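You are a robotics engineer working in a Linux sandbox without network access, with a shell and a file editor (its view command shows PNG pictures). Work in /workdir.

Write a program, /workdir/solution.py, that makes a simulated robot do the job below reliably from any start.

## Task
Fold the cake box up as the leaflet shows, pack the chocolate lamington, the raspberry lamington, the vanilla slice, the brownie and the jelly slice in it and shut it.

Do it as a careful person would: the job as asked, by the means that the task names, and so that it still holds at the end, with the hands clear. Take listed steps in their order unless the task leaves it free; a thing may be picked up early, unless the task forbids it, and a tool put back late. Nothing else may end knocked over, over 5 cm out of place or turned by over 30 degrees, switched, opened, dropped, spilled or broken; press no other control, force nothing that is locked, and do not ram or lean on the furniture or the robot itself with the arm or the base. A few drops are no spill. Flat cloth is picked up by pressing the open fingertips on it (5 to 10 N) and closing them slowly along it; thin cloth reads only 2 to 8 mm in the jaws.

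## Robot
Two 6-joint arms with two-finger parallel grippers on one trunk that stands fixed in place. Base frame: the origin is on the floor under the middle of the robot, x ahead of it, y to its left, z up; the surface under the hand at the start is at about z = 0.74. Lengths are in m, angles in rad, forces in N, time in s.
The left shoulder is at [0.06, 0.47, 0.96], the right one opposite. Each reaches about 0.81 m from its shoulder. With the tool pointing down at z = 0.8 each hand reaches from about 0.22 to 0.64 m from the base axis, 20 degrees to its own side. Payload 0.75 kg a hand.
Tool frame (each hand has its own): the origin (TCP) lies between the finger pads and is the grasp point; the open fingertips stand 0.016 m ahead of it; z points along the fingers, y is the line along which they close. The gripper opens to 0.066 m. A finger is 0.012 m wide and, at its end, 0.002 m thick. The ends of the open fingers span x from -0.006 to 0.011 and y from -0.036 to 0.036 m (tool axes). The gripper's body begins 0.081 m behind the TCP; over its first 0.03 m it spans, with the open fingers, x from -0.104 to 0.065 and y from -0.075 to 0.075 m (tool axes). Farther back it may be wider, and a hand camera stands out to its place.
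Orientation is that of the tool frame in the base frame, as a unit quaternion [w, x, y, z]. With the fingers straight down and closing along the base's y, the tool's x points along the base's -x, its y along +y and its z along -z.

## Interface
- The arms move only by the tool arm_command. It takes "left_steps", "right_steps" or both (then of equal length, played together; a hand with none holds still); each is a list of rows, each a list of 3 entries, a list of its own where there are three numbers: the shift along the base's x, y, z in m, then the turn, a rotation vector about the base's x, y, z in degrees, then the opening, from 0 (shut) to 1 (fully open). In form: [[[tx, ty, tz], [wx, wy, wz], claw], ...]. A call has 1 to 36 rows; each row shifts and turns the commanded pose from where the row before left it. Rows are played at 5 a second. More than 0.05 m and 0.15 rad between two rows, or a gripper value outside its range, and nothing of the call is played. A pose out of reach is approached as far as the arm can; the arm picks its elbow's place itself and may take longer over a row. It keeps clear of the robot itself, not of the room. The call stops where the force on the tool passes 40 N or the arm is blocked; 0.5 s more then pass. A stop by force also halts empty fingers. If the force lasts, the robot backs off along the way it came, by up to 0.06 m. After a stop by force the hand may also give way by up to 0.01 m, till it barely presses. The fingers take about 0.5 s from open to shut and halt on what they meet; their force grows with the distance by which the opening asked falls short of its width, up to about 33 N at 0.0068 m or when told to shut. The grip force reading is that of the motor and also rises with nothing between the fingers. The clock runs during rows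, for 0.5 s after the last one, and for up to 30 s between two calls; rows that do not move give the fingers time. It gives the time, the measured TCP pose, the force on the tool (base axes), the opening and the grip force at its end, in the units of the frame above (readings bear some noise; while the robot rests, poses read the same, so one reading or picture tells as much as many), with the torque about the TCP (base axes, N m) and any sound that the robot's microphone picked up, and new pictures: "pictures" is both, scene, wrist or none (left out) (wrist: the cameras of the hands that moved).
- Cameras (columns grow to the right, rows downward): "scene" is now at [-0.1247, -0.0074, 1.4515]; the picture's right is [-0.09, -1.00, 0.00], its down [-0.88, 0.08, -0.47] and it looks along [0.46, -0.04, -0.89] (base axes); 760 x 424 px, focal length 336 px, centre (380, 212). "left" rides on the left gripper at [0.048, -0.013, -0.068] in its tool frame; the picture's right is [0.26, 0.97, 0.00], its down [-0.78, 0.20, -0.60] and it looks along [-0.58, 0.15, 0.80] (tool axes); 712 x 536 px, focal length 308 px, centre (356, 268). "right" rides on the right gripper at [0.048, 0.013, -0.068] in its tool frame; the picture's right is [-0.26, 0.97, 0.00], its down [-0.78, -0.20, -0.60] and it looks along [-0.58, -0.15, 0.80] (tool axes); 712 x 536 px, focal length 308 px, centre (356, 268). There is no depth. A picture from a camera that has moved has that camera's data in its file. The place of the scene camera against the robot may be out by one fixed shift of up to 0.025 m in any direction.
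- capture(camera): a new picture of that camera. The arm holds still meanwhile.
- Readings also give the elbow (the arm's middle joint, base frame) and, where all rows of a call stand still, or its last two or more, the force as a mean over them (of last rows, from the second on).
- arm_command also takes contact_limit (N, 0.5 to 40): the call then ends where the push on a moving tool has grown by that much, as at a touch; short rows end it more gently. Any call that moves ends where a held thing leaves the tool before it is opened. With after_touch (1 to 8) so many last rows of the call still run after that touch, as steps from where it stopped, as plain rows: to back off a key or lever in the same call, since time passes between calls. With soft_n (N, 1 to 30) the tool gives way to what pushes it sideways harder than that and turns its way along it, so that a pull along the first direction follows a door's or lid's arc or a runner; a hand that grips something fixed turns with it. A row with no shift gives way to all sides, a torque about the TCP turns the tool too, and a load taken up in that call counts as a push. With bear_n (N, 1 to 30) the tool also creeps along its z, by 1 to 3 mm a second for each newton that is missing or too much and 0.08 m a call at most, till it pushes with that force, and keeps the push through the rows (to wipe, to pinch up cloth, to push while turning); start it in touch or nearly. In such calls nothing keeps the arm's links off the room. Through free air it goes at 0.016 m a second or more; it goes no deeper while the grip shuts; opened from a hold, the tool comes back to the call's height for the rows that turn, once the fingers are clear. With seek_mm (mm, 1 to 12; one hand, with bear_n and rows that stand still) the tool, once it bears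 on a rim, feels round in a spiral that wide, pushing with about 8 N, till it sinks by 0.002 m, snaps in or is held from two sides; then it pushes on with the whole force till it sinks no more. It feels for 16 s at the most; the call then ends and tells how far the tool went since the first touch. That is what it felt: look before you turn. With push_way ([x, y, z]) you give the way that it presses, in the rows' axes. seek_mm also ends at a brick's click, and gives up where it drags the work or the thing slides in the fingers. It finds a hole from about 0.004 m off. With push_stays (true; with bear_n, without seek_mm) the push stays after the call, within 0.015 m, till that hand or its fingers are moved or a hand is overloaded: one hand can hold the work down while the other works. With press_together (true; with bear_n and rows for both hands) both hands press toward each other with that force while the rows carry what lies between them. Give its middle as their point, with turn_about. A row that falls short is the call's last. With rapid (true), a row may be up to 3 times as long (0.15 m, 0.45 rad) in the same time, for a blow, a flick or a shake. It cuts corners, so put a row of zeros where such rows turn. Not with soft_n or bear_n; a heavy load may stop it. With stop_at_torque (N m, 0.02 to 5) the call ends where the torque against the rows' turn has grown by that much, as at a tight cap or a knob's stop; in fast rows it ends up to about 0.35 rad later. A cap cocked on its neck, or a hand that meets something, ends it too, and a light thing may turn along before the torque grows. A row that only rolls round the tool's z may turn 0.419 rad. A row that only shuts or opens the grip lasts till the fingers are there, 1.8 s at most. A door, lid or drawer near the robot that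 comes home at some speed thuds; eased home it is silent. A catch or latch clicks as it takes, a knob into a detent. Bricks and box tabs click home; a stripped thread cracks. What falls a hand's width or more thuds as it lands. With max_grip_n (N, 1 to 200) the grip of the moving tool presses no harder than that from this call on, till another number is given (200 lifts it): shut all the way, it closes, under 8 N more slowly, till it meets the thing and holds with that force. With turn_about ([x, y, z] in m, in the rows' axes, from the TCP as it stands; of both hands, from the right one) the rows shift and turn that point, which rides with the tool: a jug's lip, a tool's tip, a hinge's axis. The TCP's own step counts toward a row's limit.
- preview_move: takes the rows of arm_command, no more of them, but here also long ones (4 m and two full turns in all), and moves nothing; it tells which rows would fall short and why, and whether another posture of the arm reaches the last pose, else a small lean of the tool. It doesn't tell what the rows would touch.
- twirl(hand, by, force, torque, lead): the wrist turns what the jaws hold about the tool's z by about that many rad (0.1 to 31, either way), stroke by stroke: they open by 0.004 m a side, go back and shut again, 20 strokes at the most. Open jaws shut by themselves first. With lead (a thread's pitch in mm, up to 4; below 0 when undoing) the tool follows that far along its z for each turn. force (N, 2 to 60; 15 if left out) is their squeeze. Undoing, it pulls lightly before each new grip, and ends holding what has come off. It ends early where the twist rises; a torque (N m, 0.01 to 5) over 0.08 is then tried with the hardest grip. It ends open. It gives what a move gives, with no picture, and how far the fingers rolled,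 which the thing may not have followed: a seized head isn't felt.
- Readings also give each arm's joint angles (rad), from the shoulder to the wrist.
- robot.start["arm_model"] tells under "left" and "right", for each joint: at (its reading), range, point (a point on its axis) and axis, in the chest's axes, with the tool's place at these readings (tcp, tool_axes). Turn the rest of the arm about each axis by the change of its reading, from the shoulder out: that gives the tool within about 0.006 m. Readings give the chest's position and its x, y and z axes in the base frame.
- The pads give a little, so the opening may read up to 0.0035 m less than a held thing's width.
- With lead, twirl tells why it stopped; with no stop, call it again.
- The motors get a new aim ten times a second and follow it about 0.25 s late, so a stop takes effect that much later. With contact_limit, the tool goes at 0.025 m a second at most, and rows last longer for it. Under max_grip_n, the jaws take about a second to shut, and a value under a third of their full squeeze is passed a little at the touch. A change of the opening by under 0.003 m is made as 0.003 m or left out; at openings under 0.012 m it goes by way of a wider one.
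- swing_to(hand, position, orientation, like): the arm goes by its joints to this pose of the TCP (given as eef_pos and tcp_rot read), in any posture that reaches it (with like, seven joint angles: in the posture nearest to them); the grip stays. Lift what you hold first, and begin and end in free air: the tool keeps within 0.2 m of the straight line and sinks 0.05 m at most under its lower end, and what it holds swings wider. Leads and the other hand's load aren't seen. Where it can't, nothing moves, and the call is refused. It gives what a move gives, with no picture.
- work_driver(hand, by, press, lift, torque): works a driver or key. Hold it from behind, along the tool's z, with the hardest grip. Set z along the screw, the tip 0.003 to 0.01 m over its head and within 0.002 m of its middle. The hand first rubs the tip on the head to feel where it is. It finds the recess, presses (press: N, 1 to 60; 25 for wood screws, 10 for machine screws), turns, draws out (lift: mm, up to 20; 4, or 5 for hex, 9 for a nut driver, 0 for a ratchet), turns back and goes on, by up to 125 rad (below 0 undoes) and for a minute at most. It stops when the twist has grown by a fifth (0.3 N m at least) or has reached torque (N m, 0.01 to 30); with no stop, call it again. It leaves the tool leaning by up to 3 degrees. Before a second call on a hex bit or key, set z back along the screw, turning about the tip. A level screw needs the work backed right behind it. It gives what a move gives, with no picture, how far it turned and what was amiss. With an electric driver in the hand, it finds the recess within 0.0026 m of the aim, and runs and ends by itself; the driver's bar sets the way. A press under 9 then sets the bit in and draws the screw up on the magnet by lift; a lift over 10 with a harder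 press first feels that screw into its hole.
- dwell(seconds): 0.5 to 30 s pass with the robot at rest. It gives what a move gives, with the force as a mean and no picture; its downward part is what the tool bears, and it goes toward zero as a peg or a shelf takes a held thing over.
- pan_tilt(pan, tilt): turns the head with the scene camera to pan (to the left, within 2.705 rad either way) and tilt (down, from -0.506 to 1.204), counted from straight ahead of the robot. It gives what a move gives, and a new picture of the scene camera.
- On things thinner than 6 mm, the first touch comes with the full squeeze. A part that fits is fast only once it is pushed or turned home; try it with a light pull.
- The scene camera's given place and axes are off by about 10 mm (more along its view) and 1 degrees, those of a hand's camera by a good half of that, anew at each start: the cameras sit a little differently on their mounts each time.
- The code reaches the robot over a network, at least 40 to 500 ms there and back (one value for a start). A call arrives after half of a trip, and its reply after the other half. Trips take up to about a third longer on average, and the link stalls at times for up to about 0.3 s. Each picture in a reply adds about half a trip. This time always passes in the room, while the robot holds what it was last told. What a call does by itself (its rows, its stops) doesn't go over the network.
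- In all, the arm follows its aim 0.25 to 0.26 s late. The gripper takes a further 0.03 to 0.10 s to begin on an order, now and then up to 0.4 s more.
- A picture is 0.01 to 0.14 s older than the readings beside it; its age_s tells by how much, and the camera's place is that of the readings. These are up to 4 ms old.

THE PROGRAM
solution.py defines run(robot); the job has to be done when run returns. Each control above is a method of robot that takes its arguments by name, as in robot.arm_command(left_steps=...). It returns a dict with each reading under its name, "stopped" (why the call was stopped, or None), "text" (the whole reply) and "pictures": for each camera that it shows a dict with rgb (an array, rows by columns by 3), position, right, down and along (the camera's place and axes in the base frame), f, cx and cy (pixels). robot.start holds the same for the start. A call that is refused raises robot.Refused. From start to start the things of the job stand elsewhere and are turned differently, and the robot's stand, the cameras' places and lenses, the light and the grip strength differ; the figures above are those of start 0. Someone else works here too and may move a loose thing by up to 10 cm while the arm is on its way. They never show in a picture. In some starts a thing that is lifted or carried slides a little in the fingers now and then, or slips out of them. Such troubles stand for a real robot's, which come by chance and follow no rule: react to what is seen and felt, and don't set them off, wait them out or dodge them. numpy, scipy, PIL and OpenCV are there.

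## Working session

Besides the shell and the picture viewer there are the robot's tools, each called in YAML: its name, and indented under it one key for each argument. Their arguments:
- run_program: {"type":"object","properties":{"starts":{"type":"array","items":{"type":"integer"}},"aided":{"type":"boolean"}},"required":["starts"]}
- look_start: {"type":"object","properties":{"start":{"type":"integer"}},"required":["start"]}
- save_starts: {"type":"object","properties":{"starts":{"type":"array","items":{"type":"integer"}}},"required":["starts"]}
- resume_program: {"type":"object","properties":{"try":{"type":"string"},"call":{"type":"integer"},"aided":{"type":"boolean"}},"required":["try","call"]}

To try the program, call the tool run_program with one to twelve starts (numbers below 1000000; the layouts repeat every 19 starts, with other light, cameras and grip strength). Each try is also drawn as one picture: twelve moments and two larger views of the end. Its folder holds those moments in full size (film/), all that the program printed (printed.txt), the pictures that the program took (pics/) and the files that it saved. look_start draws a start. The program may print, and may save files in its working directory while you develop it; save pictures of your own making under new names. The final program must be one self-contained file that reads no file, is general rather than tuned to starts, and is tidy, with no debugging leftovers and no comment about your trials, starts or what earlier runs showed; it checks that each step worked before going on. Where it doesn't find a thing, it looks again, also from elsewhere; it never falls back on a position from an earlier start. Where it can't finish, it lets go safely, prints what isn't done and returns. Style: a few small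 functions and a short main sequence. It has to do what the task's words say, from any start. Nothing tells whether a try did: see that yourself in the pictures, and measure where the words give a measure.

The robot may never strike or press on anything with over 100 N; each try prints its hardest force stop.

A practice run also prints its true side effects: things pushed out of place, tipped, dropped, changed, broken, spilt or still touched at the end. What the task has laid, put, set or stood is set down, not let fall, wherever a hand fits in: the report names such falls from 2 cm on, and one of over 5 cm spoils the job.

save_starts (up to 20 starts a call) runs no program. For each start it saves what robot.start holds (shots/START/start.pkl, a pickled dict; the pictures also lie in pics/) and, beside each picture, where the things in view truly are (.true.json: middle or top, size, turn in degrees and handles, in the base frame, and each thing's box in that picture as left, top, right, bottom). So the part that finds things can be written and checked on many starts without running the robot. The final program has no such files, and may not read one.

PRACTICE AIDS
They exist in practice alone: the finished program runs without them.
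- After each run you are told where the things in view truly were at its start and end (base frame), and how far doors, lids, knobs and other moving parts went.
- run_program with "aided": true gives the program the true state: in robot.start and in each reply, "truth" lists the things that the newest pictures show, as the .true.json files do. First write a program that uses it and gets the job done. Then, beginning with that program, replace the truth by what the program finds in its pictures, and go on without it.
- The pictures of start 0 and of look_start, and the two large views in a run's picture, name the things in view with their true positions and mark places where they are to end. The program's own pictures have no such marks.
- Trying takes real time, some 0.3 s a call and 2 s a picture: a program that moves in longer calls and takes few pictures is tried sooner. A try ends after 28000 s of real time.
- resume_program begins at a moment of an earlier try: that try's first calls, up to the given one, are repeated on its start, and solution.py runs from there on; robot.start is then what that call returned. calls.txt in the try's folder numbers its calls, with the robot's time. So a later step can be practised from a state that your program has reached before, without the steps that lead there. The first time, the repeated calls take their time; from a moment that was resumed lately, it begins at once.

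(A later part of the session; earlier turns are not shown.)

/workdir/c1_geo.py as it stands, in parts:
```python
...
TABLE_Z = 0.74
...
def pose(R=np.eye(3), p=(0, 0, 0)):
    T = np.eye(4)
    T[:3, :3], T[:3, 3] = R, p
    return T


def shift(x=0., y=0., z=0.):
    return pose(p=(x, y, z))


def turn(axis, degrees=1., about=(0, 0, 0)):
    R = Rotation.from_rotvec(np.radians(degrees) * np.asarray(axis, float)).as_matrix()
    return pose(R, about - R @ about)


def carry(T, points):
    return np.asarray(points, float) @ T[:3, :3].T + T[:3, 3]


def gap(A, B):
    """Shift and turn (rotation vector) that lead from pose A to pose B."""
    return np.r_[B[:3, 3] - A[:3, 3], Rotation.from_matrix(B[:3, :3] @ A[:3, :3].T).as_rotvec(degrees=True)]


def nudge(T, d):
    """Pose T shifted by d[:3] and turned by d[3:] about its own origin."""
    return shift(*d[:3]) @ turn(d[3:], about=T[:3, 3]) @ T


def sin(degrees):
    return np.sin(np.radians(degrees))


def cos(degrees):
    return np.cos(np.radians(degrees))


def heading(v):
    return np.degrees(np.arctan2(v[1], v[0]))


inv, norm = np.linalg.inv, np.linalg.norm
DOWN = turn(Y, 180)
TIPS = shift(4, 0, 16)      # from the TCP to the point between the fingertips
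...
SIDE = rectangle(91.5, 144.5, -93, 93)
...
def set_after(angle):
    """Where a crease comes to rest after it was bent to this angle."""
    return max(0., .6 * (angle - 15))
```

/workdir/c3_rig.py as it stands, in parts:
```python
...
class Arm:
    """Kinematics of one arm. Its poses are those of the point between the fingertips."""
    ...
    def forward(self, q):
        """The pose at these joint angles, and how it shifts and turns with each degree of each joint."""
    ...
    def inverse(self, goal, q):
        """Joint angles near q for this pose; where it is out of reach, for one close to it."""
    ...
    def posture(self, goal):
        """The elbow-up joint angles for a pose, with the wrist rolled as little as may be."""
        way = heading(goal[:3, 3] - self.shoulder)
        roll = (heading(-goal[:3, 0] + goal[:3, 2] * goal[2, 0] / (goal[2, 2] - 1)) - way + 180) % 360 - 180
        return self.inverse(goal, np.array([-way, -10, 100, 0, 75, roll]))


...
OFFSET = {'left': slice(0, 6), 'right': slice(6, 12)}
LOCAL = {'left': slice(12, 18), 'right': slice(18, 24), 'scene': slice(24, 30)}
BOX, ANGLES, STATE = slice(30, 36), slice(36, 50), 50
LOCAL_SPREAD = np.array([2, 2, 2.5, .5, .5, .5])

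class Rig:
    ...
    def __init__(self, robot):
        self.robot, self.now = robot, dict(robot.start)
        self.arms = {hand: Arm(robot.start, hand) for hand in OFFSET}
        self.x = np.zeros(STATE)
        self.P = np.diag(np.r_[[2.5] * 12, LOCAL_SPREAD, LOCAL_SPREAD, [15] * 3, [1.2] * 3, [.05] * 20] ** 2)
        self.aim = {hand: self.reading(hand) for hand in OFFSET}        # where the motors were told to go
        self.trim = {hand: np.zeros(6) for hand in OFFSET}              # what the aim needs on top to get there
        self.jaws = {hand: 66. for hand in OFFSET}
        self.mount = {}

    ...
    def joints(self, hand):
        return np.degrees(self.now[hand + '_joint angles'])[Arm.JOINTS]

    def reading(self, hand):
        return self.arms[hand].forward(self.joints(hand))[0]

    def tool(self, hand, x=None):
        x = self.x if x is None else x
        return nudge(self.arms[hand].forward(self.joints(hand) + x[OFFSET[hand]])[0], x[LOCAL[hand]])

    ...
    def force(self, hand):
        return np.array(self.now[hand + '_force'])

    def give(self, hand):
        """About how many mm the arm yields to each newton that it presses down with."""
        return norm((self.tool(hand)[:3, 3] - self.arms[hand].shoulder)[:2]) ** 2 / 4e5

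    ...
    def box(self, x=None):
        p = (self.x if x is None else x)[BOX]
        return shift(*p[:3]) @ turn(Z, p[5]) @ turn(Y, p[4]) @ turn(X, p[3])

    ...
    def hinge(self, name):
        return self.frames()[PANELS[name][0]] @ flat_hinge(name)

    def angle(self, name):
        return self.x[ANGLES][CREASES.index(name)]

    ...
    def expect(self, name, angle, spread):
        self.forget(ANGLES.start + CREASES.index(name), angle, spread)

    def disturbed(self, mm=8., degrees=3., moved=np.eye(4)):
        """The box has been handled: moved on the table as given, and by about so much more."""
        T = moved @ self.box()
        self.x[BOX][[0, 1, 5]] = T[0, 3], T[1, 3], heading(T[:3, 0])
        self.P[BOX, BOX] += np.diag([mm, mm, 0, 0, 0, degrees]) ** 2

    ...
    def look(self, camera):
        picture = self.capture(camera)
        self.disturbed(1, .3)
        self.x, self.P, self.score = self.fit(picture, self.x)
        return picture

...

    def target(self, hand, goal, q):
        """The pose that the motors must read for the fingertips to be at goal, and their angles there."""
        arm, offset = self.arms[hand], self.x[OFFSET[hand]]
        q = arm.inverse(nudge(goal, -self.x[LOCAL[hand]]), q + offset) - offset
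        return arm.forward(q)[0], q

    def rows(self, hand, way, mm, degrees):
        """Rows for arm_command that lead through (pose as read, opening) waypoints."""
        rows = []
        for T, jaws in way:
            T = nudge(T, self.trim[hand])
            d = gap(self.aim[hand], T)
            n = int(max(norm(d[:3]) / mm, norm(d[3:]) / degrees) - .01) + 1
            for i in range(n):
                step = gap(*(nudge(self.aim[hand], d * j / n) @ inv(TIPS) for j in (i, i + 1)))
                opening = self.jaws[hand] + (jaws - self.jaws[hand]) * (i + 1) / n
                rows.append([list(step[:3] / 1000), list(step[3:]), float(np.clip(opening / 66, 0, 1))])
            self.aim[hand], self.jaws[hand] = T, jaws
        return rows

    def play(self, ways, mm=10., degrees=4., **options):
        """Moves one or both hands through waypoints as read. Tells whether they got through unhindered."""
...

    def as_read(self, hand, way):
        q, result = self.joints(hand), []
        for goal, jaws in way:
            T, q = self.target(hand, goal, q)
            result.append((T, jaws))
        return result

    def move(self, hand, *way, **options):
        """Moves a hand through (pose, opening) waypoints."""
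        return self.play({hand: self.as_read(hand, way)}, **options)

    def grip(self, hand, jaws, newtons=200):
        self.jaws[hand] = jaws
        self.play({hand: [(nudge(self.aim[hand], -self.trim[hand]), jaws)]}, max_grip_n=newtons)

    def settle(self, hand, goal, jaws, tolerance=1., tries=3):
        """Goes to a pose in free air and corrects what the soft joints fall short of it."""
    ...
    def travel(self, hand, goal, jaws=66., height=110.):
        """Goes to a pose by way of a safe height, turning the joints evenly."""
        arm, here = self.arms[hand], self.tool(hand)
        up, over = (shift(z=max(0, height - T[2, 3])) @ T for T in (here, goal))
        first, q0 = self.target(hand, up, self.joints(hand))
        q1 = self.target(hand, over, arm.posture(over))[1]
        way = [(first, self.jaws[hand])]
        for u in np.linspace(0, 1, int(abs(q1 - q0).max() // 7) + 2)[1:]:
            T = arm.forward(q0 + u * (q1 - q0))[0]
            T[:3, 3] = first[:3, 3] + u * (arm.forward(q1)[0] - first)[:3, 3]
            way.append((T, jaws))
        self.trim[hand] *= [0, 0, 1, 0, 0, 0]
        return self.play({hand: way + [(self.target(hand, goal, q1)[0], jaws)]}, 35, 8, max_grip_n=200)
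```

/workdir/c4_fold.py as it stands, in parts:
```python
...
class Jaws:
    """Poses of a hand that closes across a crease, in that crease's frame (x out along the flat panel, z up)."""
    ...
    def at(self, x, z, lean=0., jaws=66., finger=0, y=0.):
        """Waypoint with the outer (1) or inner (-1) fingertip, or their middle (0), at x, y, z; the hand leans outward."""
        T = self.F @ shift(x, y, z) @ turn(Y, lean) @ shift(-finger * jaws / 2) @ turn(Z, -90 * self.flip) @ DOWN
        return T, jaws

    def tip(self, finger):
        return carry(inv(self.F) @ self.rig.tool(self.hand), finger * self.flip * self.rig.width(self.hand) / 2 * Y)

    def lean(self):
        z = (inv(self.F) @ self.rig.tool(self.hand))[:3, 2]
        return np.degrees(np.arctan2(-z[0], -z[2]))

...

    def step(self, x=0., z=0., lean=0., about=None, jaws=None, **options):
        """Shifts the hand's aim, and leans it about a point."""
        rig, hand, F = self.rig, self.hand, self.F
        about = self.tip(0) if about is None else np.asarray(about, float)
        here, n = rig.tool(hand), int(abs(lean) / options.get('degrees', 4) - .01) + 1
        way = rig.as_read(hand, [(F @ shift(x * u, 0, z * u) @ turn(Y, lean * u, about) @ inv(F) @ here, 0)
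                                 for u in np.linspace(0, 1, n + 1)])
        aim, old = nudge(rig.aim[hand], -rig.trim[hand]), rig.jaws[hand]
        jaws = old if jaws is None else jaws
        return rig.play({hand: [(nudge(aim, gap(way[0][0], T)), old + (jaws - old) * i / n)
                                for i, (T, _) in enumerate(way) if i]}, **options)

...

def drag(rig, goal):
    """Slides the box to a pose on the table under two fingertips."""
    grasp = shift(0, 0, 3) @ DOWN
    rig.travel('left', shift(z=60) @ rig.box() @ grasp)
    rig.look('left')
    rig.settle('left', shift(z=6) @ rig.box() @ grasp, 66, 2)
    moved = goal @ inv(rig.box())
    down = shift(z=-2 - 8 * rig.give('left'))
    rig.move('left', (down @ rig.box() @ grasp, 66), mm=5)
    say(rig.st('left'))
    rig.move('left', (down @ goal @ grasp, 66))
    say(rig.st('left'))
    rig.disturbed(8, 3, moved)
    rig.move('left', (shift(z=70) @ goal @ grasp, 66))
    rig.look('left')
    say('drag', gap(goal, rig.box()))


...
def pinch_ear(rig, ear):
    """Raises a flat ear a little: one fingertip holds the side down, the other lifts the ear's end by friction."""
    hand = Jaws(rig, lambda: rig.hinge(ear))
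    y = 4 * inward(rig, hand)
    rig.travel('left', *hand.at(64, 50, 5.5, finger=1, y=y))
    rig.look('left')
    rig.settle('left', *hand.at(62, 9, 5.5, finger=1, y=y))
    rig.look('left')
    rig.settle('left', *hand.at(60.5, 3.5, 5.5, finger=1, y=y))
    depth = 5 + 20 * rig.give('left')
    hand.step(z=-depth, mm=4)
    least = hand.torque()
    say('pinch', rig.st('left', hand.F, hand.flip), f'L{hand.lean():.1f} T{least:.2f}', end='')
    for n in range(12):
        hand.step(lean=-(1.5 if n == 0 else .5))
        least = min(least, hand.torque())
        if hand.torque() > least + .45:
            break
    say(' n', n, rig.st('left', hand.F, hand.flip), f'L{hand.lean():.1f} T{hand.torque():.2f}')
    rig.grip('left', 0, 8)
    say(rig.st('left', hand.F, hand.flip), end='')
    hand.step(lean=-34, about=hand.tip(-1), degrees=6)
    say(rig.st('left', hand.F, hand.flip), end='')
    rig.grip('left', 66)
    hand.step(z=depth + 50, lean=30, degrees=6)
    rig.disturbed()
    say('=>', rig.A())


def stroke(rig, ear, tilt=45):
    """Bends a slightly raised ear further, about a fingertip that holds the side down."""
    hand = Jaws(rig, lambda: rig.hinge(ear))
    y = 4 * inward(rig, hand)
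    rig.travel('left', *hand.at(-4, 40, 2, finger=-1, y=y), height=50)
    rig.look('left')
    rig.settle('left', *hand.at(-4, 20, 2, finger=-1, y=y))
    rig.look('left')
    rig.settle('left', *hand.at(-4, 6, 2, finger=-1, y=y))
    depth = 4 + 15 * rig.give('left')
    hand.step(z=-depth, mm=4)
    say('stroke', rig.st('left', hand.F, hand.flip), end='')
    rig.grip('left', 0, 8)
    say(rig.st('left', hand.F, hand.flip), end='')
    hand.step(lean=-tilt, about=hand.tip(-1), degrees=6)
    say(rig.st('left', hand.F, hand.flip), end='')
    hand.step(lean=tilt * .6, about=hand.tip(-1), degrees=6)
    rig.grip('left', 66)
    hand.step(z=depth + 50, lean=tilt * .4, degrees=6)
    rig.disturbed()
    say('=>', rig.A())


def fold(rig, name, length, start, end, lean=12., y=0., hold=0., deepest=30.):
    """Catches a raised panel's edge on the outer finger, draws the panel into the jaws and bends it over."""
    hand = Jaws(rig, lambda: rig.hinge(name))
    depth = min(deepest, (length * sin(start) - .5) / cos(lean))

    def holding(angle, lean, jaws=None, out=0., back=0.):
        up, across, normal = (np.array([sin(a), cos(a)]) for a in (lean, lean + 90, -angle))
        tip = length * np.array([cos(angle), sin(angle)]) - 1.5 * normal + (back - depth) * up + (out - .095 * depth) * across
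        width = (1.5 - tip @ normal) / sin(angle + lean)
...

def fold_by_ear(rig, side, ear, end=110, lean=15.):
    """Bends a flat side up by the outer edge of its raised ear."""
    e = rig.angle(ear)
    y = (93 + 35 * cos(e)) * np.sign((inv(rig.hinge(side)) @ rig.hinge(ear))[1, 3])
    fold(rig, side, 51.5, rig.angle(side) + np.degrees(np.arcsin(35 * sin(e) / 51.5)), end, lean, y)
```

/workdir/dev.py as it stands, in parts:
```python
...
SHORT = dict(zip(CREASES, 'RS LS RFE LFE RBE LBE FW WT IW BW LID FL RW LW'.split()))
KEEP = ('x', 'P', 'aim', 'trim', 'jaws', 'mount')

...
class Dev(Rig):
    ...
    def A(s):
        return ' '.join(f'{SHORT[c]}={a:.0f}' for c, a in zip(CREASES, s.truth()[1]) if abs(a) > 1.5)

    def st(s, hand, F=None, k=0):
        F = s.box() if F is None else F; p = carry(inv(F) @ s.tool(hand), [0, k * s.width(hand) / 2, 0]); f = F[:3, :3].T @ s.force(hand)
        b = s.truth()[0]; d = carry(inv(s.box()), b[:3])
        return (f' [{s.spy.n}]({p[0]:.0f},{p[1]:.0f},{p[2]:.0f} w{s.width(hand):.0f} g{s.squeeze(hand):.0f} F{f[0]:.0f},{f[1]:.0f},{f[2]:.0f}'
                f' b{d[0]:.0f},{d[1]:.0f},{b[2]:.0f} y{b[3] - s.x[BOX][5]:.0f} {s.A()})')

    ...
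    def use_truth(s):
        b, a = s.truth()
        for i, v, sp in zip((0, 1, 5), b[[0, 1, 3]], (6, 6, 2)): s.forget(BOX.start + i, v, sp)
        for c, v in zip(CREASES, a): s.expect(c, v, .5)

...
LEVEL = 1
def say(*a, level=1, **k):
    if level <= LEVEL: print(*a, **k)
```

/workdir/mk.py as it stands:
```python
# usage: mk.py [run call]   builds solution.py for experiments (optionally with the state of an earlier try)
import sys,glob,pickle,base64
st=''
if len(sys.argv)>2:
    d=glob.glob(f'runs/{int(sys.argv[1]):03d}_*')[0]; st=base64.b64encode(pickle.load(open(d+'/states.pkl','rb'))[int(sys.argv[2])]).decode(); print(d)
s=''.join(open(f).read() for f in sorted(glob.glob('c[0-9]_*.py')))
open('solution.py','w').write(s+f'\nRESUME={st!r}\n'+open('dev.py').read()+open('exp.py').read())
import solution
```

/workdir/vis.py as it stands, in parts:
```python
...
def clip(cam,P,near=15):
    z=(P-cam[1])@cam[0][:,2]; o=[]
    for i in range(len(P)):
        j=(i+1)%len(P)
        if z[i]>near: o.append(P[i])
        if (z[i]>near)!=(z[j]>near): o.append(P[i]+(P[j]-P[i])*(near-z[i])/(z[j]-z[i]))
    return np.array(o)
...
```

```bash
cd /workdir; python3 - <<'E'
s=open('c3_rig.py').read()
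s=s.replace("""        return np.degrees(self.now[hand + '_joint angles'])[Arm.JOINTS]

    def reading(self, hand):
        return self.arms[hand].forward(self.joints(hand))[0]
""","""        \"\"\"The joint angles, steadied by the finer reading of the tool's pose.\"\"\"
        key = (*self.now[hand + '_eef_pos'], *self.now[hand + '_tcp_rot'])
        if key not in self.solved:
            rough = np.degrees(self.now[hand + '_joint angles'])[Arm.JOINTS]
            T, J = self.arms[hand].forward(rough)
            J, e = J * FINENESS[:, None], gap(T, self.reading(hand)) * FINENESS
            self.solved[key] = rough + np.linalg.solve(J.T @ J + 150 * np.eye(6), J.T @ e)
        return self.solved[key]

    def reading(self, hand):
        R = Rotation.from_quat(np.roll(self.now[hand + '_tcp_rot'], -1)).as_matrix()
        return pose(R, 1000 * (np.array(self.now[hand + '_eef_pos']) - TABLE_Z * Z)) @ TIPS
""")
s=s.replace("self.robot, self.now = robot, dict(robot.start)","self.robot, self.now, self.solved = robot, dict(robot.start), {}")
s=s.replace("LOCAL_SPREAD = np","FINENESS = 1 / np.array([.1, .1, .1, .08, .08, .08])\nLOCAL_SPREAD = np")
open('c3_rig.py','w').write(s)
E
cat > exp.py <<'E'

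def trial(rig):
    np.set_printoptions(precision=2)
    for h,p,R in(('left',(450,200,60),DOWN),('left',(320,400,60),turn(Z,-90)@DOWN),('right',(400,120,120),turn(Z,60)@turn(Y,-45)@DOWN)):
        if h=='right': rig.travel('left',shift(350,480,150)@DOWN)
        rig.travel(h,shift(*p)@R); arm=rig.arms[h]; q0=rig.joints(h); c0=arm.inverse(rig.aim[h],q0); print(h,p,'q',q0,'c-q',c0-q0)
        for d in (2,3,4,5,6,6,4,3,2,1,0):
            rig.play({h:[(arm.forward(c0+d*np.array([0,-1,0,0,0,0]))[0],66)]},mm=20); print(d,'%.2f'%(q0-rig.joints(h))[1],'F%.0f'%rig.force(h)[2],end=' | ')
        print()
        for d in (2,3,4,2,1,0):
            rig.play({h:[(arm.forward(c0+d*np.array([0,0,-1,0,0,0]))[0],66)]},mm=20); print(d,'%.2f'%(q0-rig.joints(h))[2],end=' | ')
        print()
E
python3 mk.py
```

```text
(no output)
```

run_program:
  starts: [10,33]
  aided: true

```text
start 10: the program ran to its end; ended at 72 s after 55 calls; force stops 0; side effects: none; picture: runs/035_start10/film.png
truly, at the start (base frame, m): cake box middle [0.409, 0.338, 0.741], turned 4.0 degrees; chocolate lamington middle [0.464, -0.157, 0.764], turned 58.0 degrees; cake box inside top [0.409, 0.34, 0.743], turned 4.0 degrees; raspberry lamington middle [0.505, -0.091, 0.764], turned 58.0 degrees; vanilla slice middle [0.392, -0.112, 0.763], turned 58.0 degrees; brownie middle [0.432, -0.047, 0.762], turned 58.0 degrees; jelly slice middle [0.327, -0.046, 0.763], turned 58.0 degrees; cake box front wall middle [0.418, 0.215, 0.741], turned to -0.0 degrees (shut 90.0, open 0.0); cake box wall top middle [0.42, 0.185, 0.741], turned to -0.0 degrees (shut 90.0, open 0.0); cake box left front ear middle [0.3, 0.207, 0.741], turned to -0.0 degrees (shut 90.0, open 0.0);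 cake box inner wall middle [0.423, 0.156, 0.741], turned to -0.0 degrees (shut 90.0, open 0.0); cake box left side middle [0.291, 0.329, 0.741], turned to 0.0 degrees (shut 90.0, open 0.0); cake box right front ear middle [0.536, 0.225, 0.741], turned to -0.0 degrees (shut 90.0, open 0.0); cake box right side middle [0.526, 0.347, 0.741], turned to 0.0 degrees (shut 90.0, open 0.0); cake board middle [0.412, -0.08, 0.745], turned 58.0 degrees; cake box back wall middle [0.399, 0.461, 0.741], turned to -0.0 degrees (shut 90.0, open 0.0)
truly, at the end (base frame, m): cake box middle [0.409, 0.338, 0.741], turned 4.0 degrees; chocolate lamington middle [0.464, -0.157, 0.764], turned 58.0 degrees; cake box inside top [0.409, 0.34, 0.743], turned 4.0 degrees; raspberry lamington middle [0.505, -0.091, 0.764], turned 58.0 degrees; vanilla slice middle [0.392, -0.112, 0.763], turned 58.0 degrees; brownie middle [0.432, -0.047, 0.762], turned 58.0 degrees; jelly slice middle [0.327, -0.046, 0.763], turned 58.0 degrees; cake box inner wall middle [0.423, 0.156, 0.741], turned to -0.0 degrees (shut 90.0, open 0.0); cake box wall top middle [0.42, 0.185, 0.741], turned to -0.0 degrees (shut 90.0, open 0.0); cake box back wall middle [0.399, 0.461, 0.741], turned to -0.0 degrees (shut 90.0, open 0.0); cake box front wall middle [0.418, 0.215, 0.741], turned to -0.0 degrees (shut 90.0, open 0.0); cake box left back ear middle [0.282, 0.451, 0.741], turned to 0.0 degrees (shut 90.0, open 0.0); cake box lid middle [0.39, 0.579, 0.741], turned to 0.0 degrees (shut 90.0, open 0.0); cake box left front ear middle [0.3, 0.207, 0.741], turned to -0.0 degrees (shut 90.0, open 0.0); cake box left lid wing middle [0.282, 0.574, 0.741], turned to 0.0 degrees (shut 90.0, open 0.0); cake box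 right front ear middle [0.536, 0.225, 0.741], turned to -0.0 degrees (shut 90.0, open 0.0)
truly, parts that move: cake box front wall turns from 90 (shut) to 0 (open) degrees: -0 at the start, -0 to -0 on the way, -0 at the end; cake box wall top turns from 90 (shut) to 0 (open) degrees: -0 at the start, -0 to -0 on the way, -0 at the end; cake box left front ear turns from 90 (shut) to 0 (open) degrees: -0 at the start, -0 to -0 on the way, -0 at the end; cake box inner wall turns from 90 (shut) to 0 (open) degrees: -0 at the start, -0 to -0 on the way, -0 at the end; cake box left side turns from 90 (shut) to 0 (open) degrees: 0 at the start, 0 to 0 on the way, 0 at the end; cake box right front ear turns from 90 (shut) to 0 (open) degrees: -0 at the start, -0 to -0 on the way, -0 at the end; cake box right side turns from 90 (shut) to 0 (open) degrees: 0 at the start, 0 to 0 on the way, 0 at the end; cake box back wall turns from 90 (shut) to 0 (open) degrees: -0 at the start, -0 to -0 on the way, -0 at the end
left (450, 200, 60) q [34.14 34.19 86.77  0.15 58.92 33.79] c-q [ 0.28  0.85 -0.58 -0.12 -0.12  0.56]
2 0.34 F-3 | 3 1.03 F-3 | 4 2.32 F-2 | 5 3.10 F-2 | 6 4.20 F-2 | 6 4.20 F-3 | 4 3.96 F2 | 3 2.88 F2 | 2 1.83 F2 | 1 1.10 F2 | 0 -0.05 F1 | 
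2 0.84 | 3 2.07 | 4 3.36 | 2 1.64 | 1 0.68 | 0 -0.12 | 
left (320, 400, 60) q [ 15.2    4.23 136.65   1.38  39.86 -76.03] c-q [ 0.71  1.04  0.42 -1.46 -2.17  1.94]
2 0.59 F-5 | 3 1.73 F-4 | 4 2.79 F-3 | 5 3.75 F-3 | 6 4.66 F-3 | 6 4.70 F-3 | 4 3.87 F2 | 3 2.98 F3 | 2 1.79 F1 | 1 0.75 F1 | 0 -0.24 F1 | 
2 1.63 | 3 2.82 | 4 3.87 | 2 2.31 | 1 1.72 | 0 0.32 | 
right (400, 120, 120) q [60.01 44.64 68.61  2.97 22.96 -2.89] c-q [ 0.08  0.28 -1.02 -3.12 -0.42  3.03]
2 0.12 F-5 | 3 1.18 F-3 | 4 1.97 F-4 | 5 2.86 F-4 | 6 3.96 F-4 | 6 3.97 F-3 | 4 4.02 F2 | 3 3.13 F2 | 2 2.13 F2 | 1 1.15 F3 | 0 0.10 F1 | 
2 2.02 | 3 3.00 | 4 3.87 | 2 2.71 | 1 1.74 | 0 0.76 |

start 33: the program ran to its end; ended at 75 s after 55 calls; force stops 0; side effects: none; picture: runs/035_start33/film.png
truly, at the start (base frame, m): cake box middle [0.388, 0.159, 0.741], turned 10.0 degrees; chocolate lamington middle [0.528, -0.206, 0.764], turned 105.0 degrees; cake box inside top [0.387, 0.161, 0.743], turned 10.0 degrees; raspberry lamington middle [0.509, -0.132, 0.764], turned 105.0 degrees; vanilla slice middle [0.446, -0.228, 0.763], turned 105.0 degrees; brownie middle [0.426, -0.153, 0.762], turned 105.0 degrees; jelly slice middle [0.353, -0.229, 0.763], turned 105.0 degrees; cake box left side middle [0.271, 0.138, 0.741], turned to 0.0 degrees (shut 90.0, open 0.0); cake box front wall middle [0.41, 0.038, 0.741], turned to -0.0 degrees (shut 90.0, open 0.0); cake box left front ear middle [0.293, 0.018, 0.741], turned to -0.0 degrees (shut 90.0, open 0.0); cake box wall top middle [0.415, 0.008, 0.741], turned to -0.0 degrees (shut 90.0, open 0.0); cake box inner wall middle [0.42, -0.02, 0.741], turned to -0.0 degrees (shut 90.0, open 0.0); cake board middle [0.436, -0.191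, 0.745], turned 105.0 degrees; cake box right side middle [0.504, 0.18, 0.741], turned to 0.0 degrees (shut 90.0, open 0.0); cake box right front ear middle [0.526, 0.06, 0.741], turned to -0.0 degrees (shut 90.0, open 0.0); cake box left back ear middle [0.25, 0.259, 0.741], turned to 0.0 degrees (shut 90.0, open 0.0)
truly, at the end (base frame, m): cake box middle [0.388, 0.159, 0.741], turned 10.0 degrees; chocolate lamington middle [0.528, -0.206, 0.764], turned 105.0 degrees; cake box inside top [0.387, 0.161, 0.743], turned 10.0 degrees; raspberry lamington middle [0.509, -0.132, 0.764], turned 105.0 degrees; vanilla slice middle [0.446, -0.228, 0.763], turned 105.0 degrees; brownie middle [0.426, -0.153, 0.762], turned 105.0 degrees; jelly slice middle [0.353, -0.229, 0.763], turned 105.0 degrees; cake box front wall middle [0.41, 0.038, 0.741], turned to -0.0 degrees (shut 90.0, open 0.0); cake box wall top middle [0.415, 0.008, 0.741], turned to -0.0 degrees (shut 90.0, open 0.0); cake box lid flap middle [0.324, 0.508, 0.741], turned to 0.0 degrees (shut 90.0, open 0.0); cake box left side middle [0.271, 0.138, 0.741], turned to 0.0 degrees (shut 90.0, open 0.0); cake box right side middle [0.504, 0.18, 0.741], turned to 0.0 degrees (shut 90.0, open 0.0); cake box left front ear middle [0.293, 0.018, 0.741], turned to -0.0 degrees (shut 90.0, open 0.0); cake box inner wall middle [0.42, -0.02, 0.741], turned to -0.0 degrees (shut 90.0, open 0.0); cake box lid middle [0.345, 0.397, 0.741], turned to 0.0 degrees (shut 90.0, open 0.0); cake box right front ear middle [0.526, 0.06, 0.741], turned to -0.0 degrees (shut 90.0, open 0.0)
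truly, parts that move: cake box left side turns from 90 (shut) to 0 (open) degrees: 0 at the start, 0 to 0 on the way, 0 at the end; cake box front wall turns from 90 (shut) to 0 (open) degrees: -0 at the start, -0 to -0 on the way, -0 at the end; cake box left front ear turns from 90 (shut) to 0 (open) degrees: -0 at the start, -0 to -0 on the way, -0 at the end; cake box wall top turns from 90 (shut) to 0 (open) degrees: -0 at the start, -0 to -0 on the way, -0 at the end; cake box inner wall turns from 90 (shut) to 0 (open) degrees: -0 at the start, -0 to -0 on the way, -0 at the end; cake box right side turns from 90 (shut) to 0 (open) degrees: 0 at the start, 0 to 0 on the way, 0 at the end; cake box right front ear turns from 90 (shut) to 0 (open) degrees: -0 at the start, -0 to -0 on the way, -0 at the end; cake box left back ear turns from 90 (shut) to 0 (open) degrees: 0 at the start, 0 to 0 on the way, 0 at the end
left (450, 200, 60) q [34.3  34.22 86.19  0.27 59.15 34.33] c-q [ 0.1   0.86 -0.02 -0.24 -0.37  0.  ]
2 0.50 F-3 | 3 1.41 F-3 | 4 2.30 F-3 | 5 3.46 F-2 | 6 4.32 F-2 | 6 4.52 F-3 | 4 4.01 F0 | 3 3.26 F3 | 2 2.24 F1 | 1 1.34 F2 | 0 0.09 F1 | 
2 0.53 | 3 1.93 | 4 2.94 | 2 1.90 | 1 0.89 | 0 -0.69 | 
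left (320, 400, 60) q [ 15.47   3.98 135.91   1.22  40.97 -75.51] c-q [ 0.38  1.34  1.12 -1.28 -3.31  1.37]
2 0.83 F-2 | 3 1.68 F-2 | 4 2.76 F-3 | 5 3.49 F-2 | 6 4.47 F-3 | 6 4.54 F-4 | 4 3.77 F2 | 3 2.69 F2 | 2 1.75 F2 | 1 0.79 F2 | 0 -0.29 F0 | 
2 1.32 | 3 2.35 | 4 3.30 | 2 2.30 | 1 1.19 | 0 -0.02 | 
right (400, 120, 120) q [59.71 44.65 69.12  1.99 21.88 -2.02] c-q [ 0.35  0.35 -1.65 -2.13  0.7   2.15]
2 0.02 F-4 | 3 0.79 F-5 | 4 1.90 F-4 | 5 2.95 F-3 | 6 3.86 F-4 | 6 3.90 F-3 | 4 3.93 F1 | 3 2.84 F1 | 2 1.78 F1 | 1 0.90 F2 | 0 -0.03 F2 | 
2 2.64 | 3 3.39 | 4 4.20 | 2 3.36 | 1 2.30 | 0 1.16 |
```

```bash
cd /workdir; python3 - <<'E'
s=open('c3_rig.py').read()
i=s.index('    def target(');j=s.index('    def rows(')
s=s[:i]+'''    def motors(self, hand, goal, q):
        """The angles near q that the motors must read for the fingertips to be at goal."""
        offset = self.x[OFFSET[hand]]
        return self.arms[hand].inverse(nudge(goal, -self.x[LOCAL[hand]]), q + offset) - offset

    def lead(self, hand, angles):
        """Poses to aim at for these joint angles: each joint trails its aim by its friction."""
        arm, last, poses = self.arms[hand], self.joints(hand), []
        for q in angles:
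            reach = norm((arm.forward(q)[0][:3, 3] - arm.shoulder)[:2])
            self.going[hand], last = np.clip(self.going[hand] + (q - last) / .15, -1, 1), q
            poses.append(arm.forward(q + self.going[hand] * [.1, .33 + reach / 1200, .3, .1, .1, .1])[0])
        return poses

'''+s[j:]
i=s.index('    def as_read(');j=s.index('    def move(')
s=s[:i]+'''    def solve(self, hand, poses):
        angles = [self.joints(hand)]
        for goal in poses:
            angles.append(self.motors(hand, goal, angles[-1]))
        return angles[1:]

    def as_read(self, hand, way):
        poses, jaws = zip(*way)
        return list(zip(self.lead(hand, self.solve(hand, poses)), jaws))

'''+s[j:]
i=s.index("        first, q0 = self.target")
s=s[:i]+'''        q0, q1 = self.motors(hand, up, self.joints(hand)), self.motors(hand, over, arm.posture(over))
        a, b = (arm.forward(q)[0][:3, 3] for q in (q0, q1))
        angles = [q0]
        for u in np.linspace(0, 1, int(abs(q1 - q0).max() // 7) + 2)[1:]:
            q = q0 + u * (q1 - q0)
            angles.append(arm.inverse(pose(arm.forward(q)[0][:3, :3], a + u * (b - a)), q))
        poses = self.lead(hand, angles + [self.motors(hand, goal, q1)])
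        self.trim[hand] *= [.5, .5, 1, .5, .5, .5]
        return self.play({hand: [(T, jaws if i else self.jaws[hand]) for i, T in enumerate(poses)]}, 35, 8, max_grip_n=200)
'''
s=s.replace("        self.jaws = {hand","        self.going = {hand: np.zeros(6) for hand in OFFSET}             # which way each joint last moved\n        self.jaws = {hand")
open('c3_rig.py','w').write(s)
s=open('dev.py').read()
s=s.replace("'aim', 'trim',","'aim', 'trim', 'going',")
open('dev.py','w').write(s)
s=open('c4_fold.py').read()
i=s.index('    def step(');j=s.index('def drag(')
s=s[:i]+'''    def swept(self, x, z, lean, about, degrees):
        """The hand's poses, from where it is, as it shifts and leans about a point."""
        F, here = self.F, self.rig.tool(self.hand)
        about = self.tip(0) if about is None else np.asarray(about, float)
        return [F @ shift(x * u, 0, z * u) @ turn(Y, lean * u, about) @ inv(F) @ here
                for u in np.linspace(0, 1, int(abs(lean) / degrees - .01) + 2)]

    def step(self, x=0., z=0., lean=0., about=None, degrees=6., **options):
        """Shifts and leans the hand's aim, so that a push that it exerts is kept."""
        rig, hand = self.rig, self.hand
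        way = [rig.arms[hand].forward(q)[0] for q in rig.solve(hand, self.swept(x, z, lean, about, degrees))]
        aim = nudge(rig.aim[hand], -rig.trim[hand])
        return rig.play({hand: [(nudge(aim, gap(way[0], T)), rig.jaws[hand]) for T in way[1:]]}, degrees=8, **options)

    def go(self, x=0., z=0., lean=0., about=None, degrees=6., **options):
        """Shifts and leans the hand from where it is."""
        jaws = self.rig.jaws[self.hand]
        return self.rig.move(self.hand, *[(T, jaws) for T in self.swept(x, z, lean, about, degrees)[1:]], degrees=8, **options)

    def leave(self, mm=70.):
        """Draws the hand back along its fingers."""
        return self.go(mm * sin(self.lean()), mm * cos(self.lean()), mm=15)


'''+s[j:]
s=s.replace("hand.step(z=depth + 50, lean=30, degrees=6)","hand.go(z=50, lean=30)")
i=s.index('def stroke(');j=s.index('def fold(')
s=s[:i]+'''def raise_side(rig, side, ear, tilt=54):
    """Takes the raised ear edge to edge and bends the side up by it."""
    hand = Jaws(rig, lambda: rig.hinge(side))
    e = rig.angle(ear)
    y = (93 + 35 * cos(e)) * np.sign((inv(hand.F) @ rig.hinge(ear))[1, 3])
    z = max(3, 35 * sin(e) - 4)
    rig.travel('left', *hand.at(27, z + 40, y=y), height=50)
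    rig.look('left')
    rig.settle('left', *hand.at(27, z + 16, y=y))
    rig.settle('left', *hand.at(27, z, y=y))
    say('edge', rig.st('left', hand.F), end='')
    rig.grip('left', 0, 25)
    say(rig.st('left', hand.F), end='')
    hand.go(z=4, lean=-tilt, about=(0, 0, 0))
    say(rig.st('left', hand.F), end='')
    rig.now.update(rig.robot.dwell(seconds=5))
    hand.go(z=3, lean=.5 * tilt, about=(0, 0, 0))
    say(rig.st('left', hand.F), end='')
    rig.grip('left', 58)
    hand.leave(50)
    rig.disturbed()
    say('=>', rig.A())


'''+s[j:s.index('def fold_by_ear')].rstrip()+'\n'
open('c4_fold.py','w').write(s)
E
cat > exp.py <<'E'

def trial(rig):
    global LEVEL; LEVEL=2
    rig.use_truth()
    rig.travel('left',rig.box()@shift(-40,-40,110)@turn(Z,-60)@DOWN); rig.look('left')
    drag(rig,shift(335,305))
    pinch_ear(rig,'right front ear'); rig.look('left')
    if rig.angle('right front ear')<4: return
    raise_side(rig,'right side','right front ear'); rig.look('left')
    if rig.angle('right side')<10: return
    fold(rig,'right side',53,rig.angle('right side'),140,hold=20); rig.look('left')
E
python3 mk.py
```

```text
(no output)
```

run_program:
  starts: [10]
  aided: true

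```text
start 10: the program ran to its end; ended at 128 s after 64 calls; force stops 0; side effects: none; picture: runs/036_start10/film.png
truly, at the start (base frame, m): cake box middle [0.409, 0.338, 0.741], turned 4.0 degrees; chocolate lamington middle [0.464, -0.157, 0.764], turned 58.0 degrees; cake box inside top [0.409, 0.34, 0.743], turned 4.0 degrees; raspberry lamington middle [0.505, -0.091, 0.764], turned 58.0 degrees; vanilla slice middle [0.392, -0.112, 0.763], turned 58.0 degrees; brownie middle [0.432, -0.047, 0.762], turned 58.0 degrees; jelly slice middle [0.327, -0.046, 0.763], turned 58.0 degrees; cake box front wall middle [0.418, 0.215, 0.741], turned to -0.0 degrees (shut 90.0, open 0.0); cake box wall top middle [0.42, 0.185, 0.741], turned to -0.0 degrees (shut 90.0, open 0.0); cake box left front ear middle [0.3, 0.207, 0.741], turned to -0.0 degrees (shut 90.0, open 0.0); cake box inner wall middle [0.423, 0.156, 0.741], turned to -0.0 degrees (shut 90.0, open 0.0); cake box left side middle [0.291, 0.329, 0.741], turned to 0.0 degrees (shut 90.0, open 0.0); cake box right front ear middle [0.536, 0.225, 0.741], turned to -0.0 degrees (shut 90.0, open 0.0); cake box right side middle [0.526, 0.347, 0.741], turned to 0.0 degrees (shut 90.0, open 0.0); cake board middle [0.412, -0.08, 0.745], turned 58.0 degrees; cake box back wall middle [0.399, 0.461, 0.741], turned to -0.0 degrees (shut 90.0, open 0.0)
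truly, at the end (base frame, m): cake box middle [0.356, 0.318, 0.742], turned 0.0 degrees; chocolate lamington middle [0.464, -0.157, 0.764], turned 58.0 degrees; cake box inside top [0.356, 0.32, 0.743], turned 0.0 degrees; raspberry lamington middle [0.505, -0.091, 0.764], turned 58.0 degrees; vanilla slice middle [0.392, -0.112, 0.763], turned 58.0 degrees; brownie middle [0.432, -0.047, 0.762], turned 58.0 degrees; jelly slice middle [0.327, -0.046, 0.763], turned 58.0 degrees; cake box right side middle [0.451, 0.317, 0.768], turned to 81.5 degrees (shut 90.0, open 0.0); cake box right front ear middle [0.451, 0.195, 0.768], turned to -2.0 degrees (shut 90.0, open 0.0); cake box right back ear middle [0.452, 0.44, 0.768], turned to -1.0 degrees (shut 90.0, open 0.0); cake box front wall middle [0.355, 0.195, 0.742], turned to 0.9 degrees (shut 90.0, open 0.0); cake box back wall middle [0.356, 0.441, 0.742], turned to -0.3 degrees (shut 90.0, open 0.0); cake box wall top middle [0.355, 0.165, 0.742], turned to 1.2 degrees (shut 90.0, open 0.0); cake box inner wall middle [0.354, 0.136, 0.744], turned to 1.3 degrees (shut 90.0, open 0.0); cake box left side middle [0.237, 0.319, 0.742], turned to 0.9 degrees (shut 90.0, open 0.0); cake box left front ear middle [0.237, 0.196, 0.742], turned to 1.1 degrees (shut 90.0, open 0.0)
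truly, parts that move: cake box front wall turns from 90 (shut) to 0 (open) degrees: -0 at the start, -0.5 to 1 on the way, 0.9 at the end; cake box wall top turns from 90 (shut) to 0 (open) degrees: -0 at the start, -0 to 1.2 on the way, 1.2 at the end; cake box left front ear turns from 90 (shut) to 0 (open) degrees: -0 at the start, -0 to 1.1 on the way, 1.1 at the end; cake box inner wall turns from 90 (shut) to 0 (open) degrees: -0 at the start, -0 to 1.4 on the way, 1.3 at the end; cake box left side turns from 90 (shut) to 0 (open) degrees: 0 at the start, 0 to 1.1 on the way, 0.9 at the end; cake box right front ear turns from 90 (shut) to 0 (open) degrees: -0 at the start, -9.3 to 34.9 on the way, -2 at the end; cake box right side turns from 90 (shut) to 0 (open) degrees: 0 at the start, -0.1 to 140 on the way, 81.5 at the end; cake box back wall turns from 90 (shut) to 0 (open) degrees: -0 at the start, -0.4 to 0.2 on the way, -0.3 at the end
[ 5.3 -2.  -0.5  0.1 -0.2 -0.1][-0.3 -0.1  1.   0.1 -0.2 -0.1][-0.3 -0.1  1.   0.1 -0.2 -0.1]
 [7](1,0,3 w66 g0 F-6,1,20 b-1,1,-1 y0 )
 [8](-69,-26,3 w66 g0 F6,-1,4 b-63,-22,-1 y-3 )
drag [ 9.5 -0.4  0.   0.   0.  -0. ]
[ 1.5 -3.   4.3 -0.2 -0.1  0.1][-0.6 -0.7  1.4 -0.1 -0.2  0.1][ 0.2 -1.4  0.7 -0.1 -0.2  0. ][ 1.2  0.   0.1 -0.1 -0.2  0.3]
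[ 1.6  1.4 -2.3  0.2  0.3 -0.2][-0.2  0.5  0.5  0.   0.1 -0.3][-0.2  0.5  0.5  0.   0.1 -0.3]
pinch  [20](60,-4,-2 w64 g0 F-10,-15,24 b0,5,0 y0 ) L5.6 T-0.53 n 4  [25](62,-1,-1 w66 g1 F-1,-5,19 b0,4,0 y0 ) L2.2 T0.87
 [26](60,1,-1 w63 g7 F-3,-6,17 b1,3,0 y0 ) [27](50,3,33 w56 g9 F0,1,15 b3,1,0 y1 RFE=35)=> RFE=12
[ 3.2 -1.6  0.5 -0.1 -2.   0.1][ 1.  -1.6  3.4 -0.2 -0.5 -0.2][-0.1 -0.7  0.8 -0.  -0.1 -0.2][-0.5  0.3 -0.2  0.1  0.1 -0. ]
[-0.2  0.8 -4.9  0.3  0.4  0.1][ 0.1  1.1 -0.2  0.1  0.2  0.2][-1.1  0.6  1.  -0.1  0.1 -0. ][-0.4 -0.   0.8 -0.1 -0.2  0.1]
edge  [40](27,-127,3 w66 g0 F5,-3,-3 b-2,4,0 y0 RFE=12) [41](26,-126,2 w46 g22 F6,-5,1 b-2,4,0 y0 RFE=12) [42](16,-126,27 w46 g23 F0,-2,4 b-1,5,2 y0 RS=53 RFE=12) [44](27,-126,21 w46 g23 F-3,5,1 b6,9,4 y-2 RS=27 RFE=10)=> RS=27 RFE=10
[ 0.6 -1.4 -3.7  0.3 -1.  -0.3][ 0.7  0.4  0.8 -0.  -0.3  0.2][ 0.6 -0.1  1.6 -0.2 -0.2 -0.3][ 0.   0.4  1.1 -0.1  0.1  0.1]
[-0.5  1.  -1.   0.4  0.6  0.2][ 0.5  0.9  0.   0.2 -0.1  0. ]
[-0.7 -0.4 -0.2 -0.  -0.1  0. ][-0.7 -0.4 -0.2 -0.  -0.1  0. ]
fold d24  [56](41,0,-0 w56 g0 F7,-3,-2 b-2,5,0 y0 RS=27 RFE=10) [57](35,-1,9 w21 g32 F-10,3,19 b-5,4,-1 y0 RS=35 RFE=10) [58](10,1,28 w2 g32 F9,-3,-1 b0,6,0 y0 RS=76 RFE=10) [59](-20,1,22 w2 g33 F1,-2,5 b-2,8,0 y0 RS=138 RBE=-3) [61](6,1,30 w2 g33 F-5,2,0 b-1,8,0 y0 RS=82 RFE=-2)=> RS=82 RFE=-2
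```

```bash
cd /workdir
cat > c5_front.py <<'E'


# ---------------------------------------------------------------- folding with two hands

def reaching(rig, hand, point, spare=25., least=0.):
    """A pose with the fingertips at point, leaning back toward the shoulder as far as the reach demands."""
    way = point - rig.arms[hand].shoulder
    lean = max(least, np.degrees(np.arcsin(np.clip((norm(way[:2]) - 590 + spare) / 216, 0, .9))))
    return shift(*point) @ turn(Z, heading(way)) @ turn(Y, -lean) @ DOWN


def hold_down(rig, hand, goal, newtons, jaws=0.):
    """Presses the fingertips on the box at this pose."""
    rig.travel(hand, shift(z=45) @ goal, jaws)
    rig.settle(hand, shift(z=8) @ goal, jaws, 2)
    rig.move(hand, (shift(z=-newtons * rig.give(hand)) @ goal, jaws), mm=5)
    say('hold', rig.st(hand))


def let_go(rig, hand, mm=60.):
    rig.move(hand, (shift(z=mm) @ rig.tool(hand), rig.jaws[hand]), mm=15)


def fold_ear(rig, ear, end=138, hold=10):
    """Sweeps an ear round with the shut left fingers, while the right hand holds the box."""
    def pushing(angle, clear=0., up=0.):
        H = rig.hinge(ear)
        p = carry(H @ turn(Y, -angle), (36, 0, -11 - clear))
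        return shift(p[0], p[1], 37 + up) @ turn(Z, heading(rig.box()[:3, 0]) - 90) @ DOWN, 0

    def arc(a, b):
        return [pushing(u) for u in np.linspace(a, b, int(abs(b - a) // 12) + 2)]

    start = rig.angle(ear)
    rig.travel('left', *pushing(start, 8, 35), height=80)
    rig.settle('left', *pushing(start, 8, 22), tolerance=2)
    rig.move('left', pushing(start, 8), *arc(start, end))
    say('ear', rig.st('left'), end='')
    rig.settle('left', *pushing(end), tries=1)
    say(rig.st('left'), end='')
    rig.now.update(rig.robot.dwell(seconds=hold))
    rig.move('left', *arc(end, 75), pushing(70, 3, 45))
    rig.expect(ear, set_after(end), 12)
    rig.disturbed(2, 1)
    say('=>', rig.A())
E
python3 - <<'E'
s=open('/workdir/c4_fold.py').read()
s=s.replace("""    say(rig.st('left'))
    rig.disturbed(8, 3, moved)
    rig.move('left', (shift(z=70) @ goal @ grasp, 66))""","""    short = gap(rig.tool('left'), goal @ grasp) * [1, 1, 0, 0, 0, 1]
    rig.move('left', (nudge(down @ goal @ grasp, short), 66))
    say(rig.st('left'))
    rig.disturbed(8, 3, moved)
    rig.move('left', (shift(z=70) @ goal @ grasp, 66))""")
open('/workdir/c4_fold.py','w').write(s)
E
cat > exp.py <<'E'

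def trial(rig):
    drag(rig,shift(420,320))
    pinch_ear(rig,'left front ear'); rig.look('left')
    if rig.angle('left front ear')<4: return
    raise_side(rig,'left side','left front ear'); rig.look('left')
    if rig.angle('left side')<10: return
    fold(rig,'left side',53,rig.angle('left side'),144,hold=30); rig.look('left')
    drag(rig,shift(400,330))
    rig.travel('left',rig.box()@shift(0,40,130)@DOWN)
    p=carry(rig.box(),(0,-185,3)); rig.travel('right',reaching(rig,'right',p+80*Z)); rig.look('right')
    hold_down(rig,'right',reaching(rig,'right',carry(rig.box(),(0,-185,3))),15)
    fold_ear(rig,'right front ear'); rig.grip('left',66); rig.look('left')
    fold_ear(rig,'left front ear'); rig.grip('left',66); rig.look('left')
    let_go(rig,'right'); rig.look('scene')
E
python3 mk.py 36 64
```

```text
runs/036_start10
```

resume_program:
  try: "036_start10"
  call: 64
  aided: true

```text
start 10: the program ran to its end; ended at 179 s after 34 calls; force stops 0; side effects: none; picture: runs/037_start10/film.png
truly, at the start (base frame, m): cake box middle [0.409, 0.338, 0.741], turned 4.0 degrees; chocolate lamington middle [0.464, -0.157, 0.764], turned 58.0 degrees; cake box inside top [0.409, 0.34, 0.743], turned 4.0 degrees; raspberry lamington middle [0.505, -0.091, 0.764], turned 58.0 degrees; vanilla slice middle [0.392, -0.112, 0.763], turned 58.0 degrees; brownie middle [0.432, -0.047, 0.762], turned 58.0 degrees; jelly slice middle [0.327, -0.046, 0.763], turned 58.0 degrees; cake box front wall middle [0.418, 0.215, 0.741], turned to -0.0 degrees (shut 90.0, open 0.0); cake box wall top middle [0.42, 0.185, 0.741], turned to -0.0 degrees (shut 90.0, open 0.0); cake box left front ear middle [0.3, 0.207, 0.741], turned to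 -0.0 degrees (shut 90.0, open 0.0); cake box inner wall middle [0.423, 0.156, 0.741], turned to -0.0 degrees (shut 90.0, open 0.0); cake box left side middle [0.291, 0.329, 0.741], turned to 0.0 degrees (shut 90.0, open 0.0); cake box right front ear middle [0.536, 0.225, 0.741], turned to -0.0 degrees (shut 90.0, open 0.0); cake box right side middle [0.526, 0.347, 0.741], turned to 0.0 degrees (shut 90.0, open 0.0); cake board middle [0.412, -0.08, 0.745], turned 58.0 degrees; cake box back wall middle [0.399, 0.461, 0.741], turned to -0.0 degrees (shut 90.0, open 0.0)
truly, at the end (base frame, m): cake box middle [0.419, 0.322, 0.742], turned 4.0 degrees; chocolate lamington middle [0.464, -0.157, 0.764], turned 58.0 degrees; cake box inside top [0.419, 0.323, 0.743], turned 4.0 degrees; raspberry lamington middle [0.505, -0.091, 0.764], turned 58.0 degrees; vanilla slice middle [0.392, -0.112, 0.763], turned 58.0 degrees; brownie middle [0.432, -0.047, 0.762], turned 58.0 degrees; jelly slice middle [0.327, -0.046, 0.763], turned 58.0 degrees; cake box left front ear middle [0.31, 0.191, 0.741], turned to -0.0 degrees (shut 90.0, open 0.0); cake box wall top middle [0.43, 0.169, 0.742], turned to 0.9 degrees (shut 90.0, open 0.0); cake box inner wall middle [0.432, 0.139, 0.743], turned to 1.0 degrees (shut 90.0, open 0.0); cake box front wall middle [0.428, 0.199, 0.742], turned to 0.0 degrees (shut 90.0, open 0.0); cake box left side middle [0.301, 0.314, 0.741], turned to -0.0 degrees (shut 90.0, open 0.0); cake box right front ear middle [0.524, 0.206, 0.768], turned to -2.0 degrees (shut 90.0, open 0.0); cake box right side middle [0.515, 0.328, 0.768], turned to 81.5 degrees (shut 90.0, open 0.0); cake board middle [0.412, -0.08, 0.745], turned 58.0 degrees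; cake box left back ear middle [0.293, 0.436, 0.742], turned to 0.8 degrees (shut 90.0, open 0.0)
truly, parts that move: cake box front wall turns from 90 (shut) to 0 (open) degrees: -0 at the start, -0.5 to 1 on the way, 0 at the end; cake box wall top turns from 90 (shut) to 0 (open) degrees: -0 at the start, -0 to 1.2 on the way, 0.9 at the end; cake box left front ear turns from 90 (shut) to 0 (open) degrees: -0 at the start, -0 to 1.1 on the way, -0 at the end; cake box inner wall turns from 90 (shut) to 0 (open) degrees: -0 at the start, -0 to 1.4 on the way, 1 at the end; cake box left side turns from 90 (shut) to 0 (open) degrees: 0 at the start, 0 to 1.1 on the way, -0 at the end; cake box right front ear turns from 90 (shut) to 0 (open) degrees: -0 at the start, -9.3 to 34.9 on the way, -2 at the end; cake box right side turns from 90 (shut) to 0 (open) degrees: 0 at the start, -0.1 to 140 on the way, 81.5 at the end; cake box back wall turns from 90 (shut) to 0 (open) degrees: -0 at the start, -0.4 to 0.2 on the way, -0 at the end
 [69](0,1,2 w66 g0 F-7,3,17 b-1,1,-1 y1 RS=82 RFE=-2)
 [71](64,-0,3 w65 g0 F-10,-1,17 b63,0,-1 y5 RS=82 RFE=-2)
drag [ 0.7 -1.8  0.  -0.   0.   3.7]
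pinch  [84](64,6,1 w66 g0 F-0,-0,3 b1,2,0 y-1 RS=82 RFE=-2) L4.7 T0.18 n 8  [93](64,6,2 w66 g1 F1,2,6 b1,2,0 y-1 RS=82 RFE=-2) L-0.4 T0.49
 [94](30,6,1 w0 g0 F2,1,0 b1,-2,0 y0 RS=82 RFE=-2) [95](33,8,4 w0 g0 F1,-1,1 b1,-3,0 y0 RS=82 RFE=-2)=> RS=82 RFE=-2
```

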